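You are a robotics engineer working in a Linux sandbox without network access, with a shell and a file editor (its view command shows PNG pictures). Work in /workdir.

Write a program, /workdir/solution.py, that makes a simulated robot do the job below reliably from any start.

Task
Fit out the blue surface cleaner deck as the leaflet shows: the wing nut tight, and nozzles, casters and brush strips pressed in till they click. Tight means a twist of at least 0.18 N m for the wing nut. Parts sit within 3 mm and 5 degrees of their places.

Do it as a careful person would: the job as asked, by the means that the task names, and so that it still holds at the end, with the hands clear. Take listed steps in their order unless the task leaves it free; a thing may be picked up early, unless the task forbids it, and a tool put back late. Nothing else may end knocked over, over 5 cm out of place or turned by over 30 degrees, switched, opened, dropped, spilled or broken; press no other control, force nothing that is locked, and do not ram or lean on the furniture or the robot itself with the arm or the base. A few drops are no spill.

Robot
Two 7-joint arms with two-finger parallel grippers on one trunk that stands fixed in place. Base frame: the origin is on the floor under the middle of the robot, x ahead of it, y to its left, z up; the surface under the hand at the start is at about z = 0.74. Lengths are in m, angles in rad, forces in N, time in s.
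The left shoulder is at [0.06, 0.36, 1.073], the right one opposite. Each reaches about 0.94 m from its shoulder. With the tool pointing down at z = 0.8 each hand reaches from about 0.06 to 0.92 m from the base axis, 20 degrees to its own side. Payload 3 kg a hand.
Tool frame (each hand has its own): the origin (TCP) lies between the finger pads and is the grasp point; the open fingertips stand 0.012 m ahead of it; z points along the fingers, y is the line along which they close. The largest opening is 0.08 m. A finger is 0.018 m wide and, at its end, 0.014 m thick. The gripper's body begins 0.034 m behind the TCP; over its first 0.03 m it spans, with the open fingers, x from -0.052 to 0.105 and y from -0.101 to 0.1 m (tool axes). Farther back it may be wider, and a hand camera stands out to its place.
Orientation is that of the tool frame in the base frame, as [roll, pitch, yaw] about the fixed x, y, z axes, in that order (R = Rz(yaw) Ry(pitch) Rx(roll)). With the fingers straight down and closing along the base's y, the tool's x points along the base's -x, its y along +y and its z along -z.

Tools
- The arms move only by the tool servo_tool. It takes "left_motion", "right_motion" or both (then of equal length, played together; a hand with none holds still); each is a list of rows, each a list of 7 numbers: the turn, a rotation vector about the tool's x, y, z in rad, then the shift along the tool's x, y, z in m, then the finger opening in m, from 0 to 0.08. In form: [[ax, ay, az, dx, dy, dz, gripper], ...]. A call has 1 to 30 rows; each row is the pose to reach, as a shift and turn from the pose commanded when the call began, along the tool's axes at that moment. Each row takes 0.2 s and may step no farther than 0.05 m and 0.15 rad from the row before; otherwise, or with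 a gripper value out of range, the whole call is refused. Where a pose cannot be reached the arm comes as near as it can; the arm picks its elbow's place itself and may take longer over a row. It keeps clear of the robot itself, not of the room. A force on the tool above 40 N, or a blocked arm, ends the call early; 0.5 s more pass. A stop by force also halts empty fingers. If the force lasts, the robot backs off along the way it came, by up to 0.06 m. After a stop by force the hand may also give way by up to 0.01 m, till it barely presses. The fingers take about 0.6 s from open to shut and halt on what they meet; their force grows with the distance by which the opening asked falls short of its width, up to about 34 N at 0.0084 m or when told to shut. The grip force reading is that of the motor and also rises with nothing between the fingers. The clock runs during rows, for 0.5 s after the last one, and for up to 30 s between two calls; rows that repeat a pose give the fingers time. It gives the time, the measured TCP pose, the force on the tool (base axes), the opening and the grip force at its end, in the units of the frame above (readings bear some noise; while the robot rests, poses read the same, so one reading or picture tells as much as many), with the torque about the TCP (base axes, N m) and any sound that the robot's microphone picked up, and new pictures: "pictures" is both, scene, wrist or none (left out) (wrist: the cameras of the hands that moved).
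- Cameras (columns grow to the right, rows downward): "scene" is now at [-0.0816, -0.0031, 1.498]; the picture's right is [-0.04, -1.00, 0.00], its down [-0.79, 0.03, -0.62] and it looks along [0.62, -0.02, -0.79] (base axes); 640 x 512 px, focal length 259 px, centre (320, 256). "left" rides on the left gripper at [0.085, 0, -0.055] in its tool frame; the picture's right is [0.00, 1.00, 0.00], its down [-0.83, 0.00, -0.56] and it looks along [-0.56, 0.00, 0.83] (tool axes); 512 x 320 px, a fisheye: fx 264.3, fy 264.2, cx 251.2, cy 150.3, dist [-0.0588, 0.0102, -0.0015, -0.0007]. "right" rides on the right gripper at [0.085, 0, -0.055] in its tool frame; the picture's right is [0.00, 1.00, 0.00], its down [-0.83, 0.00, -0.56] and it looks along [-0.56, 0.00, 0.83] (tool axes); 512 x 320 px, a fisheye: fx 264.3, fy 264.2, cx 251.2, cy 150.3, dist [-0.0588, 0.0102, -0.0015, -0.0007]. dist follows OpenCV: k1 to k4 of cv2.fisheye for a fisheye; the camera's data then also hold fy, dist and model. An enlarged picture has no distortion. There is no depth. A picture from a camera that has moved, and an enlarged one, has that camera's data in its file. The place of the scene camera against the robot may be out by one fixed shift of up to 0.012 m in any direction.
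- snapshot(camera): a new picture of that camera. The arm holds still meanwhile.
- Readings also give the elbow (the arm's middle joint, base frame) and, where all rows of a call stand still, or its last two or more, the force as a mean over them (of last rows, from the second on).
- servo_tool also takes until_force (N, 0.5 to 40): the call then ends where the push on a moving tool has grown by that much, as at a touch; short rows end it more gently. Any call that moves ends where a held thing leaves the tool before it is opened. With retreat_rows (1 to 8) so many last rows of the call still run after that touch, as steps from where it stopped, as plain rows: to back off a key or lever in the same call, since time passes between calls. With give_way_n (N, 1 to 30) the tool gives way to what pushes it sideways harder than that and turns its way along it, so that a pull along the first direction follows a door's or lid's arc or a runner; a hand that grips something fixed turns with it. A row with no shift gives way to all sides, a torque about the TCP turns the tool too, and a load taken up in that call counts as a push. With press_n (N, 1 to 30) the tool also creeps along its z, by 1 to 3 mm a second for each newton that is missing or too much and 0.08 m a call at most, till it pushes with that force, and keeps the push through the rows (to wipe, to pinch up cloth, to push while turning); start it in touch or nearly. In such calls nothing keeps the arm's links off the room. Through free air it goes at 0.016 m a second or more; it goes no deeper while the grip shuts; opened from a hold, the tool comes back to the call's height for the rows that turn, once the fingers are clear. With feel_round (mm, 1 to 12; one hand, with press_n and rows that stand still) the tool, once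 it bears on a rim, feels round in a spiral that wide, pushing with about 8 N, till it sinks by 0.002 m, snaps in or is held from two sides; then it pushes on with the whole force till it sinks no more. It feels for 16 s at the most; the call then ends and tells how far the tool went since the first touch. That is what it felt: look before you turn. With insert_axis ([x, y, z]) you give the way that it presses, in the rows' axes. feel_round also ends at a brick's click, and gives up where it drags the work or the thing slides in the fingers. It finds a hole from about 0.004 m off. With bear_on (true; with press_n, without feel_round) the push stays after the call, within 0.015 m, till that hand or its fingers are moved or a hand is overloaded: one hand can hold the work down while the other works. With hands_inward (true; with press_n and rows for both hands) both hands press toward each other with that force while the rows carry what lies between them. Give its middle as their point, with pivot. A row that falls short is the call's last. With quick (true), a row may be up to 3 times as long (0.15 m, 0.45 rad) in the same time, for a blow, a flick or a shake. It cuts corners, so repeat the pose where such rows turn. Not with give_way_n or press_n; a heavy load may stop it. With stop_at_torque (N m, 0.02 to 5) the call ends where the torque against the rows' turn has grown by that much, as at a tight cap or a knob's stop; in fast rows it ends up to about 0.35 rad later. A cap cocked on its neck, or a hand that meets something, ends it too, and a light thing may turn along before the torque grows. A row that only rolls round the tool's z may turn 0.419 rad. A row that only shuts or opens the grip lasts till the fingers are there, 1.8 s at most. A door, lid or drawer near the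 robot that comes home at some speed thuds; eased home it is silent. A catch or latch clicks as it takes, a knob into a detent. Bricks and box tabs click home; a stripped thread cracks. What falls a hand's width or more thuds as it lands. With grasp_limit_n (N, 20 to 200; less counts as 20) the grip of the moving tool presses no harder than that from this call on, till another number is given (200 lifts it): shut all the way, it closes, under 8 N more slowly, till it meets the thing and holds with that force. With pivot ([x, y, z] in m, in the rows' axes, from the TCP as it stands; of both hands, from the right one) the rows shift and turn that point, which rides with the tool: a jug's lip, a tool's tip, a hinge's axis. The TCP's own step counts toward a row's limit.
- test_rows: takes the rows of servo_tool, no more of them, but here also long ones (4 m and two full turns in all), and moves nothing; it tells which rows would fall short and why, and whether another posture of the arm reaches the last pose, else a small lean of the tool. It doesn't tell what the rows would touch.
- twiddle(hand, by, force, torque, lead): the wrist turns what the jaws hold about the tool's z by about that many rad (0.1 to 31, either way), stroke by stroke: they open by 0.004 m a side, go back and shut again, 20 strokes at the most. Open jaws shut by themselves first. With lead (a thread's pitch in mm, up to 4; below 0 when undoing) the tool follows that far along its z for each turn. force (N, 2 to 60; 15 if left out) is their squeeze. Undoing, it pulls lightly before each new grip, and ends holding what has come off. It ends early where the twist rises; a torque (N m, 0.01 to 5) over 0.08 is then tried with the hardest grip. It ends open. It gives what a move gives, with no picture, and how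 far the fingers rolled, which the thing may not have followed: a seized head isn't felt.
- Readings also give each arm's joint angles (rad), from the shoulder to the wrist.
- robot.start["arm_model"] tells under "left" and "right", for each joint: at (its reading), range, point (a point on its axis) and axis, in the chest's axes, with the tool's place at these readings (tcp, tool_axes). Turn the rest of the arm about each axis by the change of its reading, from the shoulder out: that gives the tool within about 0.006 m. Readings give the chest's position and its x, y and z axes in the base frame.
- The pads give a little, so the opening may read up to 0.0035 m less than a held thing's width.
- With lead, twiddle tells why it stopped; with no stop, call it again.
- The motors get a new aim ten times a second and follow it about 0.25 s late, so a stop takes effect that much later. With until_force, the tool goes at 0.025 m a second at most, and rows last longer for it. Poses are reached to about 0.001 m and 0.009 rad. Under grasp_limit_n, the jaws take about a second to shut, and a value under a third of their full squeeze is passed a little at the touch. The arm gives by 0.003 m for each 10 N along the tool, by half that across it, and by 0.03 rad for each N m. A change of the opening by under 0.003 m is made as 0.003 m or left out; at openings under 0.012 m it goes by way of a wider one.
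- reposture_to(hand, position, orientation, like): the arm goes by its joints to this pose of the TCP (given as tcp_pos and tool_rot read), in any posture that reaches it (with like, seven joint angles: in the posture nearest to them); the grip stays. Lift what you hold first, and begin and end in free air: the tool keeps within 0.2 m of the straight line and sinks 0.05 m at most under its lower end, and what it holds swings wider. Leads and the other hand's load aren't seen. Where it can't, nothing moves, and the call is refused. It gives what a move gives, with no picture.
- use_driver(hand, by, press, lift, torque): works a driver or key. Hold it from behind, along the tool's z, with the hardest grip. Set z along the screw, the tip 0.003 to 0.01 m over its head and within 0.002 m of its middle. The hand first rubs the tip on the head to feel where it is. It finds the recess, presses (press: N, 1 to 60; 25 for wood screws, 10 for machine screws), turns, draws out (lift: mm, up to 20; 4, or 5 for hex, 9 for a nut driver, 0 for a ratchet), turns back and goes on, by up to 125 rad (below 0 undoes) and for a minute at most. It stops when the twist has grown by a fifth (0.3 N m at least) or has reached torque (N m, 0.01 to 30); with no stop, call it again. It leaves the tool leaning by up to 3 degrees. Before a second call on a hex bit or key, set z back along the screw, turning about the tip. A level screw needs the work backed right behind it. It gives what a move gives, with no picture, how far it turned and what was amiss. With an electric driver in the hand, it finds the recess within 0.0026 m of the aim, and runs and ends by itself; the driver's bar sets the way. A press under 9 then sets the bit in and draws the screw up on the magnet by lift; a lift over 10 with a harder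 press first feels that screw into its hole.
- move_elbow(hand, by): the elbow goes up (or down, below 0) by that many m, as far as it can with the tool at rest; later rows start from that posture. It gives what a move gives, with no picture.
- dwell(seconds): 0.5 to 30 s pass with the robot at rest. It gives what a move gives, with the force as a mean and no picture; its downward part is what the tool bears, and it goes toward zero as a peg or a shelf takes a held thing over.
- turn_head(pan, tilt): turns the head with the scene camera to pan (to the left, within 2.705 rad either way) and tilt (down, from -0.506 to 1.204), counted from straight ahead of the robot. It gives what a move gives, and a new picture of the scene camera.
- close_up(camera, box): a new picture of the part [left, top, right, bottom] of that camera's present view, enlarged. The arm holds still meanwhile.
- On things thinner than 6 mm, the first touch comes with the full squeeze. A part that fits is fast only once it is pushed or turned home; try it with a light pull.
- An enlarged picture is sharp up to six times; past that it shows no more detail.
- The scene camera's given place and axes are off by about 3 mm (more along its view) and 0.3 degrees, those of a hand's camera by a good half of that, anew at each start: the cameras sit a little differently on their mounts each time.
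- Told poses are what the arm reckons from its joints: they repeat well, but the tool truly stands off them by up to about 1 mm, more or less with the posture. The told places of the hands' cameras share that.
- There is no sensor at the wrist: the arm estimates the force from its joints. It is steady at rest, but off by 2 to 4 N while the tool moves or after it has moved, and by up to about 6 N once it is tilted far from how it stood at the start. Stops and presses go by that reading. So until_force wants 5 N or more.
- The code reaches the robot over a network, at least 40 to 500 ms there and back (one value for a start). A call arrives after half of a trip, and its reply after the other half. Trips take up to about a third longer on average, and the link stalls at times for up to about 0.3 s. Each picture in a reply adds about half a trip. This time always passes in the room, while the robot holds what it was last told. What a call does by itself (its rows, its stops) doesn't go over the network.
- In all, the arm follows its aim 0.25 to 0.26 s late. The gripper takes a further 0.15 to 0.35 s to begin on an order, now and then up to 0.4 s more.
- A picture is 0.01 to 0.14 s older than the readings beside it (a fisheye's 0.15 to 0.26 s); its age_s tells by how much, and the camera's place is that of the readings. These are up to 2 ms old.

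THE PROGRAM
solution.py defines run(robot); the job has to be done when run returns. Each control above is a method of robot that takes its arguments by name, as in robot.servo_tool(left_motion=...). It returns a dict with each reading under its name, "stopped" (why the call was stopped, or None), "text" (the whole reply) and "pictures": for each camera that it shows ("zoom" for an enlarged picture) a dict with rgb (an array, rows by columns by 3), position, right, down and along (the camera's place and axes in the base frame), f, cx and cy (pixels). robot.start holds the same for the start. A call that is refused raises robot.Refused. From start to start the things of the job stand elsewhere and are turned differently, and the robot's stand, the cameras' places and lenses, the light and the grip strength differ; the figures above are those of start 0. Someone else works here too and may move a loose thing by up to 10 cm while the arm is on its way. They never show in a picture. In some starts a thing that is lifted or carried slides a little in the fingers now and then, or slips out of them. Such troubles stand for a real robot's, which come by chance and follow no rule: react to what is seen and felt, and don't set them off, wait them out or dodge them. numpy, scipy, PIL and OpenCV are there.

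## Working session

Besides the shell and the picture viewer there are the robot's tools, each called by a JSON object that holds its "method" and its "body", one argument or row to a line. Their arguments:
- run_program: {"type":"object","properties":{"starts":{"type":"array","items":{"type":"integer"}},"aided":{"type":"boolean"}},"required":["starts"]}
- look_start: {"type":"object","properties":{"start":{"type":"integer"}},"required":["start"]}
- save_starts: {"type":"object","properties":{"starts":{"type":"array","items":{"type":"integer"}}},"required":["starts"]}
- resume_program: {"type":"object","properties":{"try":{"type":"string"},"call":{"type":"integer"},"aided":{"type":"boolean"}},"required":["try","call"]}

Start 0 reads:
clock: 0.0
left_tcp_pos: [0.4059, 0.0592, 1.0786]
left_tool_rot: [3.141, 0.0, -3.141]
left_ft_force: [0.0, 0.0, 0.0]
left_ft_torque: [0.0, 0.0, 0.0]
left_grip_width: 0.0801
left_grasp_force: 0.2
left_joint angles: [0.553, -0.276, 0.154, 2.347, 0.047, 1.066, 0.677]
left_elbow: [0.047, 0.3531, 1.399]
right_tcp_pos: [0.4929, -0.3985, 1.0766]
right_tool_rot: [-3.142, 0.0, 3.142]
right_ft_force: [0.0, 0.0, 0.0]
right_ft_torque: [0.0, 0.0, 0.0]
right_grip_width: 0.0801
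right_grasp_force: 0.1
right_joint angles: [-0.089, -0.346, -0.002, 2.424, 0.0, 1.063, -0.089]
right_elbow: [0.031, -0.357, 1.3981]
chest position: [-0.0, 0.0002, 1.073]
chest axes: [[1.0, 0.0004, 0.0], [-0.0004, 1.0, 0.0], [0.0, 0.0, 1.0]]
head pan, tilt: [-0.037, 0.908]
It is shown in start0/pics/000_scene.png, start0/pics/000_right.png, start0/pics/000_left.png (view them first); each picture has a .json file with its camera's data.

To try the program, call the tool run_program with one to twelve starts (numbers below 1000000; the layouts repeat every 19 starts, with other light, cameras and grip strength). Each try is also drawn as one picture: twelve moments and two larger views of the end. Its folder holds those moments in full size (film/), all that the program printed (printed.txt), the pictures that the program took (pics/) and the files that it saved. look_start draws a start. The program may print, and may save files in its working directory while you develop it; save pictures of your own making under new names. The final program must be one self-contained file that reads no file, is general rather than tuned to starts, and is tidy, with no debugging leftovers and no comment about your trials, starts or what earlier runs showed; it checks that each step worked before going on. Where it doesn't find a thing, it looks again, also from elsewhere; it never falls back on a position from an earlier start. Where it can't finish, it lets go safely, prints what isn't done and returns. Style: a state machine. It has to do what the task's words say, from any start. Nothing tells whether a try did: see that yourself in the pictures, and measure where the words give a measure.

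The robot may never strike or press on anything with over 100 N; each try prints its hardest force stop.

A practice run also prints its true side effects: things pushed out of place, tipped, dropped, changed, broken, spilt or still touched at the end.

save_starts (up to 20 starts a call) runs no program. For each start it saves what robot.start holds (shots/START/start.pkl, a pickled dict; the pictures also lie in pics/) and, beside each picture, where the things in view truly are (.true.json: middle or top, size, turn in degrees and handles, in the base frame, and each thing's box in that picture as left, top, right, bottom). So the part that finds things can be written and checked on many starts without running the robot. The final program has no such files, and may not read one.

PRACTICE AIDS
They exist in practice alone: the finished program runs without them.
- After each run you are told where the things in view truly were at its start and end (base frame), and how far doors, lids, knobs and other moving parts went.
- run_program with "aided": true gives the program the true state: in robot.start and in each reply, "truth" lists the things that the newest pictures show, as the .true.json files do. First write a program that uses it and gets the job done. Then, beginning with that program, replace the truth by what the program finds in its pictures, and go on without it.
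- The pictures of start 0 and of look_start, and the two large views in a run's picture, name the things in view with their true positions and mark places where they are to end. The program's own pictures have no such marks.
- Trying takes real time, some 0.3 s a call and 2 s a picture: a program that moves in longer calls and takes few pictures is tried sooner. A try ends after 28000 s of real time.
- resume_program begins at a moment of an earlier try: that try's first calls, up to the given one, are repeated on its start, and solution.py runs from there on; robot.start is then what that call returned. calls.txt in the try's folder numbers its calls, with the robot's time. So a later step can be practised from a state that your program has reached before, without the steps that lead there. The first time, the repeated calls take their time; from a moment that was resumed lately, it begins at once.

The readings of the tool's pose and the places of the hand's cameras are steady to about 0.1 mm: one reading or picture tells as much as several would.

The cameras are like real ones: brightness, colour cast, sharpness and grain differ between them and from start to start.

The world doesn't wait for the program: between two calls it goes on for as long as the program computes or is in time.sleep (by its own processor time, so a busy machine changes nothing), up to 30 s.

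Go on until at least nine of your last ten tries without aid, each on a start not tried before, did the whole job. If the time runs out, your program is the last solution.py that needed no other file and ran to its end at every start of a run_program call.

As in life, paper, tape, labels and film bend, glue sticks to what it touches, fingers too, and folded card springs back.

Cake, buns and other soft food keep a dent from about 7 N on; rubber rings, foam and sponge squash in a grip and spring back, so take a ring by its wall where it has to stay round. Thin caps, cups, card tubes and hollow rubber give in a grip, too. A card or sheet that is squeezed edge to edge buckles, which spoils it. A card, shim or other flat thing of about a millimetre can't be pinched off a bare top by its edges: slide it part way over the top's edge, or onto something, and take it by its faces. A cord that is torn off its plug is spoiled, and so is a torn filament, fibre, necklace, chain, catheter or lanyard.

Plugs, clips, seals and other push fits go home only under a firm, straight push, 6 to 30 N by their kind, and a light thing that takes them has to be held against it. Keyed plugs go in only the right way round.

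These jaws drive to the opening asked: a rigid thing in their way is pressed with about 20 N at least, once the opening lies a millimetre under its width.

```bash
cd /workdir; ls -laR . | head -50; cat start0/pics/*.json; nproc; free -g; python3 -V; pip list 2>/dev/null
```

```text
.:
total 16
drwxr-xr-x  4 agent agent 4096 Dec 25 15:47 .
drwxr-xr-x 22 root  root  4096 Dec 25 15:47 ..
drwxr-xr-x  2 agent agent 4096 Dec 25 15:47 pics
drwxr-xr-x  3 agent agent 4096 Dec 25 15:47 start0

./pics:
total 8
drwxr-xr-x 2 agent agent 4096 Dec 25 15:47 .
drwxr-xr-x 4 agent agent 4096 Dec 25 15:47 ..

./start0:
total 12
drwxr-xr-x 3 agent agent 4096 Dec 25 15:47 .
drwxr-xr-x 4 agent agent 4096 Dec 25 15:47 ..
drwxr-xr-x 2 agent agent 4096 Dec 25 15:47 pics

./start0/pics:
total 1016
drwxr-xr-x 2 agent agent   4096 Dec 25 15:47 .
drwxr-xr-x 3 agent agent   4096 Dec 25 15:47 ..
-rw-r--r-- 1 agent agent    273 Jan  1  1970 000_left.json
-rw-r--r-- 1 agent agent 244640 Jan  1  1970 000_left.png
-rw-r--r-- 1 agent agent    275 Jan  1  1970 000_right.json
-rw-r--r-- 1 agent agent 260723 Jan  1  1970 000_right.png
-rw-r--r-- 1 agent agent    199 Jan  1  1970 000_scene.json
-rw-r--r-- 1 agent agent 509013 Jan  1  1970 000_scene.png
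{"position": [0.3207, 0.0592, 1.134], "right": [-0.0006, 1.0, -0.0008], "down": [0.8258, 0.001, 0.5641], "along": [0.5641, -0.0004, -0.8258], "f": 264.3, "cx": 251.2, "cy": 150.3, "fy": 264.2, "dist": [-0.0588, 0.0102, -0.0015, -0.0007], "model": "fisheye", "age_s": 0.228}{"position": [0.4074, -0.3976, 1.1314], "right": [-0.001, 1.0, -0.0014], "down": [0.8262, 0.0017, 0.5633], "along": [0.5633, -0.0006, -0.8262], "f": 264.3, "cx": 251.2, "cy": 150.3, "fy": 264.2, "dist": [-0.0588, 0.0102, -0.0015, -0.0007], "model": "fisheye", "age_s": 0.176}{"position": [-0.0816, -0.0031, 1.498], "right": [-0.0365, -0.9993, 0.0], "down": [-0.7872, 0.0288, -0.616], "along": [0.6156, -0.0225, -0.7877], "f": 258.7, "cx": 320.0, "cy": 256.0, "age_s": 0.084}2
               total        used        free      shared  buff/cache   available
Mem:               3           0           3           0           0           3
Swap:              0           0           0
Python 3.13.15
```

View /workdir/start0/pics/000_scene.png

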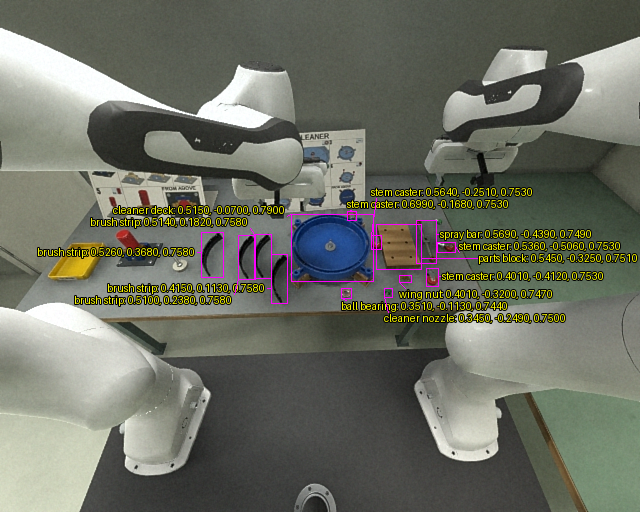

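View /workdir/start0/pics/000_right.png

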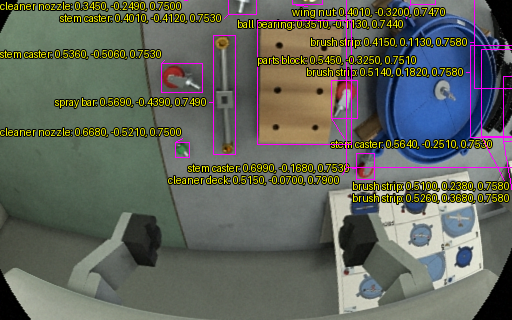

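View /workdir/start0/pics/000_left.png

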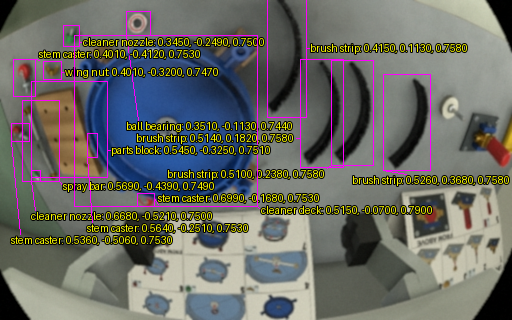

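{"method": "save_starts", "body": {
  "starts": [0,1,2,3,4,5,6,7,8,9,10,11,12,13,14,15,16,17,18]
}}

```text
shots/0: start.pkl, pics/000_scene.true.json, pics/000_right.true.json, pics/000_left.true.json
shots/1: start.pkl, pics/000_scene.true.json, pics/000_right.true.json, pics/000_left.true.json
shots/2: start.pkl, pics/000_scene.true.json, pics/000_right.true.json, pics/000_left.true.json
shots/3: start.pkl, pics/000_scene.true.json, pics/000_right.true.json, pics/000_left.true.json
shots/4: start.pkl, pics/000_scene.true.json, pics/000_right.true.json, pics/000_left.true.json
shots/5: start.pkl, pics/000_scene.true.json, pics/000_right.true.json, pics/000_left.true.json
shots/6: start.pkl, pics/000_scene.true.json, pics/000_right.true.json, pics/000_left.true.json
shots/7: start.pkl, pics/000_scene.true.json, pics/000_right.true.json, pics/000_left.true.json
shots/8: start.pkl, pics/000_scene.true.json, pics/000_right.true.json, pics/000_left.true.json
shots/9: start.pkl, pics/000_scene.true.json, pics/000_right.true.json, pics/000_left.true.json
shots/10: start.pkl, pics/000_scene.true.json, pics/000_right.true.json, pics/000_left.true.json
shots/11: start.pkl, pics/000_scene.true.json, pics/000_right.true.json, pics/000_left.true.json
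shots/12: start.pkl, pics/000_scene.true.json, pics/000_right.true.json, pics/000_left.true.json
shots/13: start.pkl, pics/000_scene.true.json, pics/000_right.true.json, pics/000_left.true.json
shots/14: start.pkl, pics/000_scene.true.json, pics/000_right.true.json, pics/000_left.true.json
shots/15: start.pkl, pics/000_scene.true.json, pics/000_right.true.json, pics/000_left.true.json
shots/16: start.pkl, pics/000_scene.true.json, pics/000_right.true.json, pics/000_left.true.json
shots/17: start.pkl, pics/000_scene.true.json, pics/000_right.true.json, pics/000_left.true.json
shots/18: start.pkl, pics/000_scene.true.json, pics/000_right.true.json, pics/000_left.true.json
```

```bash
cd /workdir; ls -R shots | head -30; cat shots/0/pics/*scene*.true.json; python3 -c "
import pickle
s=pickle.load(open('shots/0/start.pkl','rb'))
for k,v in s.items():
    if k!='pictures': print(k,v)
print({k:(list(v.keys())) for k,v in s['pictures'].items()})
"; python3 -c "import cv2,scipy,numpy;print(cv2.__version__,scipy.__version__,numpy.__version__)"; python3 -c "import matplotlib"; which gcc g++
```

```text
shots:
0
1
10
11
12
13
14
15
16
17
18
2
3
4
5
6
7
8
9

shots/0:
pics
start.pkl

shots/0/pics:
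000_left.json
000_left.png
000_left.true.json
000_right.json
{"time_s": 0.0, "things": [{"name": "ball bearing", "centre": [0.351, -0.113, 0.744], "size": [0.032, 0.032, 0.009], "yaw": 126.0, "tilt": 0, "foot_top_z": [0.74, 0.749], "box": [341, 288, 351, 298]}, {"name": "spray bar", "centre": [0.569, -0.439, 0.749], "size": [0.203, 0.026, 0.018], "yaw": 0.0, "tilt": 0, "foot_top_z": [0.74, 0.758], "box": [416, 220, 436, 263]}, {"name": "wing nut", "centre": [0.401, -0.32, 0.747], "size": [0.04, 0.015, 0.02], "yaw": -104.0, "tilt": 90, "foot_top_z": [0.74, 0.755], "box": [399, 275, 411, 282]}, {"name": "cleaner nozzle", "centre": [0.668, -0.521, 0.75], "size": [0.021, 0.021, 0.028], "yaw": 29.0, "tilt": 90, "foot_top_z": [0.74, 0.761]}, {"name": "cleaner nozzle", "centre": [0.345, -0.249, 0.75], "size": [0.021, 0.021, 0.028], "yaw": 151.0, "tilt": 90, "foot_top_z": [0.74, 0.761], "box": [384, 288, 392, 297]}, {"name": "stem caster", "centre": [0.699, -0.168, 0.753], "size": [0.036, 0.026, 0.065], "yaw": 82.0, "tilt": 92, "foot_top_z": [0.738, 0.767], "box": [347, 211, 356, 220]}, {"name": "stem caster", "centre": [0.401, -0.412, 0.753], "size": [0.036, 0.026, 0.065], "yaw": -102.0, "tilt": 92, "foot_top_z": [0.738, 0.767], "box": [426, 268, 438, 286]}, {"name": "stem caster", "centre": [0.564, -0.251, 0.753], "size": [0.036, 0.026, 0.065], "yaw": -111.0, "tilt": 92, "foot_top_z": [0.738, 0.767], "box": [371, 235, 381, 249]}, {"name": "stem caster", "centre": [0.536, -0.506, 0.753], "size": [0.036, 0.026, 0.065], "yaw": -33.0, "tilt": 92, "foot_top_z": [0.738, 0.767], "box": [437, 242, 455, 252]}, {"name": "brush strip", "centre": [0.415, 0.113, 0.758], "size": [0.183, 0.042, 0.037], "yaw": -3.0, "tilt": 0, "foot_top_z": [0.74, 0.777], "box": [271, 254, 287, 303]}, {"name":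 "brush strip", "centre": [0.514, 0.182, 0.758], "size": [0.183, 0.042, 0.037], "yaw": -3.0, "tilt": 0, "foot_top_z": [0.74, 0.777], "box": [254, 234, 271, 278]}, {"name": "brush strip", "centre": [0.51, 0.238, 0.758], "size": [0.183, 0.042, 0.037], "yaw": 0.0, "tilt": 0, "foot_top_z": [0.74, 0.777], "box": [238, 235, 255, 279]}, {"name": "brush strip", "centre": [0.526, 0.368, 0.758], "size": [0.183, 0.042, 0.037], "yaw": -3.0, "tilt": 0, "foot_top_z": [0.74, 0.777], "box": [201, 232, 223, 277]}, {"name": "cleaner deck", "centre": [0.515, -0.07, 0.79], "size": [0.274, 0.274, 0.077], "yaw": -90.0, "tilt": 0, "foot_top_z": [0.752, 0.829], "box": [291, 214, 373, 281]}, {"name": "parts block", "centre": [0.545, -0.325, 0.751], "size": [0.12, 0.2, 0.022], "yaw": -90.0, "tilt": 0, "foot_top_z": [0.74, 0.762], "box": [376, 224, 421, 269]}]}stopped None
text clock: 0.0
left_tcp_pos: [0.4059, 0.0592, 1.0786]
left_tool_rot: [3.141, 0.0, -3.141]
left_ft_force: [0.0, 0.0, 0.0]
left_ft_torque: [0.0, 0.0, 0.0]
left_grip_width: 0.0801
left_grasp_force: 0.2
left_joint angles: [0.553, -0.276, 0.154, 2.347, 0.047, 1.066, 0.677]
left_elbow: [0.047, 0.3531, 1.399]
right_tcp_pos: [0.4929, -0.3985, 1.0766]
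right_tool_rot: [-3.142, 0.0, 3.142]
right_ft_force: [0.0, 0.0, 0.0]
right_ft_torque: [0.0, 0.0, 0.0]
right_grip_width: 0.0801
right_grasp_force: 0.1
right_joint angles: [-0.089, -0.346, -0.002, 2.424, 0.0, 1.063, -0.089]
right_elbow: [0.031, -0.357, 1.3981]
chest position: [-0.0, 0.0002, 1.073]
chest axes: [[1.0, 0.0004, 0.0], [-0.0004, 1.0, 0.0], [0.0, 0.0, 1.0]]
head pan, tilt: [-0.037, 0.908]
clock 0.0
left_tcp_pos [0.4059, 0.0592, 1.0786]
left_tool_rot [3.141, 0.0, -3.141]
left_ft_force [0.0, 0.0, 0.0]
left_ft_torque [0.0, 0.0, 0.0]
left_grip_width 0.0801
left_grasp_force 0.2
left_joint angles [0.553, -0.276, 0.154, 2.347, 0.047, 1.066, 0.677]
left_elbow [0.047, 0.3531, 1.399]
right_tcp_pos [0.4929, -0.3985, 1.0766]
right_tool_rot [-3.142, 0.0, 3.142]
right_ft_force [0.0, 0.0, 0.0]
right_ft_torque [0.0, 0.0, 0.0]
right_grip_width 0.0801
right_grasp_force 0.1
right_joint angles [-0.089, -0.346, -0.002, 2.424, 0.0, 1.063, -0.089]
right_elbow [0.031, -0.357, 1.3981]
chest position [-0.0, 0.0002, 1.073]
chest axes [[1.0, 0.0004, 0.0], [-0.0004, 1.0, 0.0], [0.0, 0.0, 1.0]]
head pan, tilt [-0.037, 0.908]
arm_model {'left': {'at': [0.55309, -0.27524, 0.15359, 2.34799, 0.04747, 1.06605, 0.67771], 'range': [[-2.86234, 2.86234], [-1.72788, 1.72788], [-2.86234, 2.86234], [0.10472, 3.03687], [-2.86234, 2.86234], [-0.57596, 3.12414], [-3.64774, 2.07694]], 'point': [[0.06, 0.36, 0.0], [0.06, 0.36, 0.0], [-0.0131, 0.4051, 0.3041], [0.0471, 0.3532, 0.3263], [0.3374, 0.1143, 0.2128], [0.3374, 0.1143, 0.2128], [0.406, 0.0591, 0.1058]], 'axis': [[0.0, 0.0, -1.0], [0.5253, 0.8509, 0.0], [0.2312, -0.1428, -0.9624], [0.6444, 0.7635, 0.0416], [-0.6818, 0.5491, 0.4835], [0.6272, 0.7788, 0.0], [-0.0001, 0.0, 1.0]], 'slides': [False, False, False, False, False, False, False], 'tcp': [0.406,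 0.0591, 0.0058], 'tool_axes': [[-1.0, 0.0002, -0.0001], [0.0002, 1.0, 0.0], [0.0001, 0.0, -1.0]]}, 'right': {'at': [-0.08849, -0.34505, -0.00087, 2.42374, -0.00052, 1.06378, -0.08936], 'range': [[-2.86234, 2.86234], [-1.72788, 1.72788], [-2.86234, 2.86234], [0.10472, 3.03687], [-2.86234, 2.86234], [-0.57596, 3.12414], [-3.64774, 2.07694]], 'point': [[0.06, -0.36, 0.0], [0.06, -0.36, 0.0], [-0.0465, -0.3506, 0.2974], [0.0308, -0.3575, 0.3253], [0.405, -0.391, 0.2106], [0.405, -0.391, 0.2106], [0.4926, -0.3988, 0.1036]], 'axis': [[0.0, 0.0, 1.0], [0.0884, 0.9961, 0.0], [-0.337, 0.0299, 0.941], [0.0892, 0.996, 0.0003], [0.8703, -0.0778, -0.4863], [0.0889, 0.996, -0.0002], [-0.0008, -0.0001, -1.0]], 'slides': [False, False, False, False, False, False, False], 'tcp': [0.4925, -0.3988, 0.0036], 'tool_axes': [[-1.0, -0.0004, 0.0008], [-0.0004, 1.0, -0.0001], [-0.0008, -0.0001, -1.0]]}}
{'scene': ['position', 'right', 'down', 'along', 'f', 'cx', 'cy', 'age_s', 'rgb'], 'right': ['position', 'right', 'down', 'along', 'f', 'cx', 'cy', 'fy', 'dist', 'model', 'age_s', 'rgb'], 'left': ['position', 'right', 'down', 'along', 'f', 'cx', 'cy', 'fy', 'dist', 'model', 'age_s', 'rgb']}
4.12.0 1.16.1 2.3.5Traceback (most recent call last):
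  File "<string>", line 1, in <module>
    import matplotlib
ModuleNotFoundError: No module named 'matplotlib'
which: no gcc in (/usr/local/sbin:/usr/local/bin:/usr/sbin:/usr/bin:/sbin:/bin)
which: no g++ in (/usr/local/sbin:/usr/local/bin:/usr/sbin:/usr/bin:/sbin:/bin)
```

```bash
cd /workdir; cat > mont.py <<'E'
import sys,cv2,numpy as np
def mont(files,out,cols,scale=1.0,crop=None):
    ims=[]
    for f in files:
        im=cv2.imread(f) if isinstance(f,str) else f
        if crop: im=im[crop[1]:crop[3],crop[0]:crop[2]]
        if scale!=1: im=cv2.resize(im,None,fx=scale,fy=scale,interpolation=cv2.INTER_CUBIC if scale>1 else cv2.INTER_AREA)
        im=im.copy()
        if isinstance(f,str): cv2.putText(im,f[-34:],(3,12),0,0.4,(0,255,255),1)
        ims.append(im)
    h=max(i.shape[0] for i in ims);w=max(i.shape[1] for i in ims)
    rows=(len(ims)+cols-1)//cols
    M=np.zeros((rows*h,cols*w,3),np.uint8)
    for k,i in enumerate(ims): M[k//cols*h:k//cols*h+i.shape[0],k%cols*w:k%cols*w+i.shape[1]]=i
    cv2.imwrite(out,M)
if __name__=='__main__':
    mont(sys.argv[4:],sys.argv[1],int(sys.argv[2]),float(sys.argv[3]))
E
mkdir -p v; python3 -c "
from mont import *
mont([f'shots/{i}/pics/000_scene.png' for i in range(0,10)],'v/a.png',2,1.4,(20,100,620,340))
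mont([f'shots/{i}/pics/000_scene.png' for i in range(10,19)],'v/b.png',2,1.4,(20,100,620,340))
"
```

```text
(no output)
```

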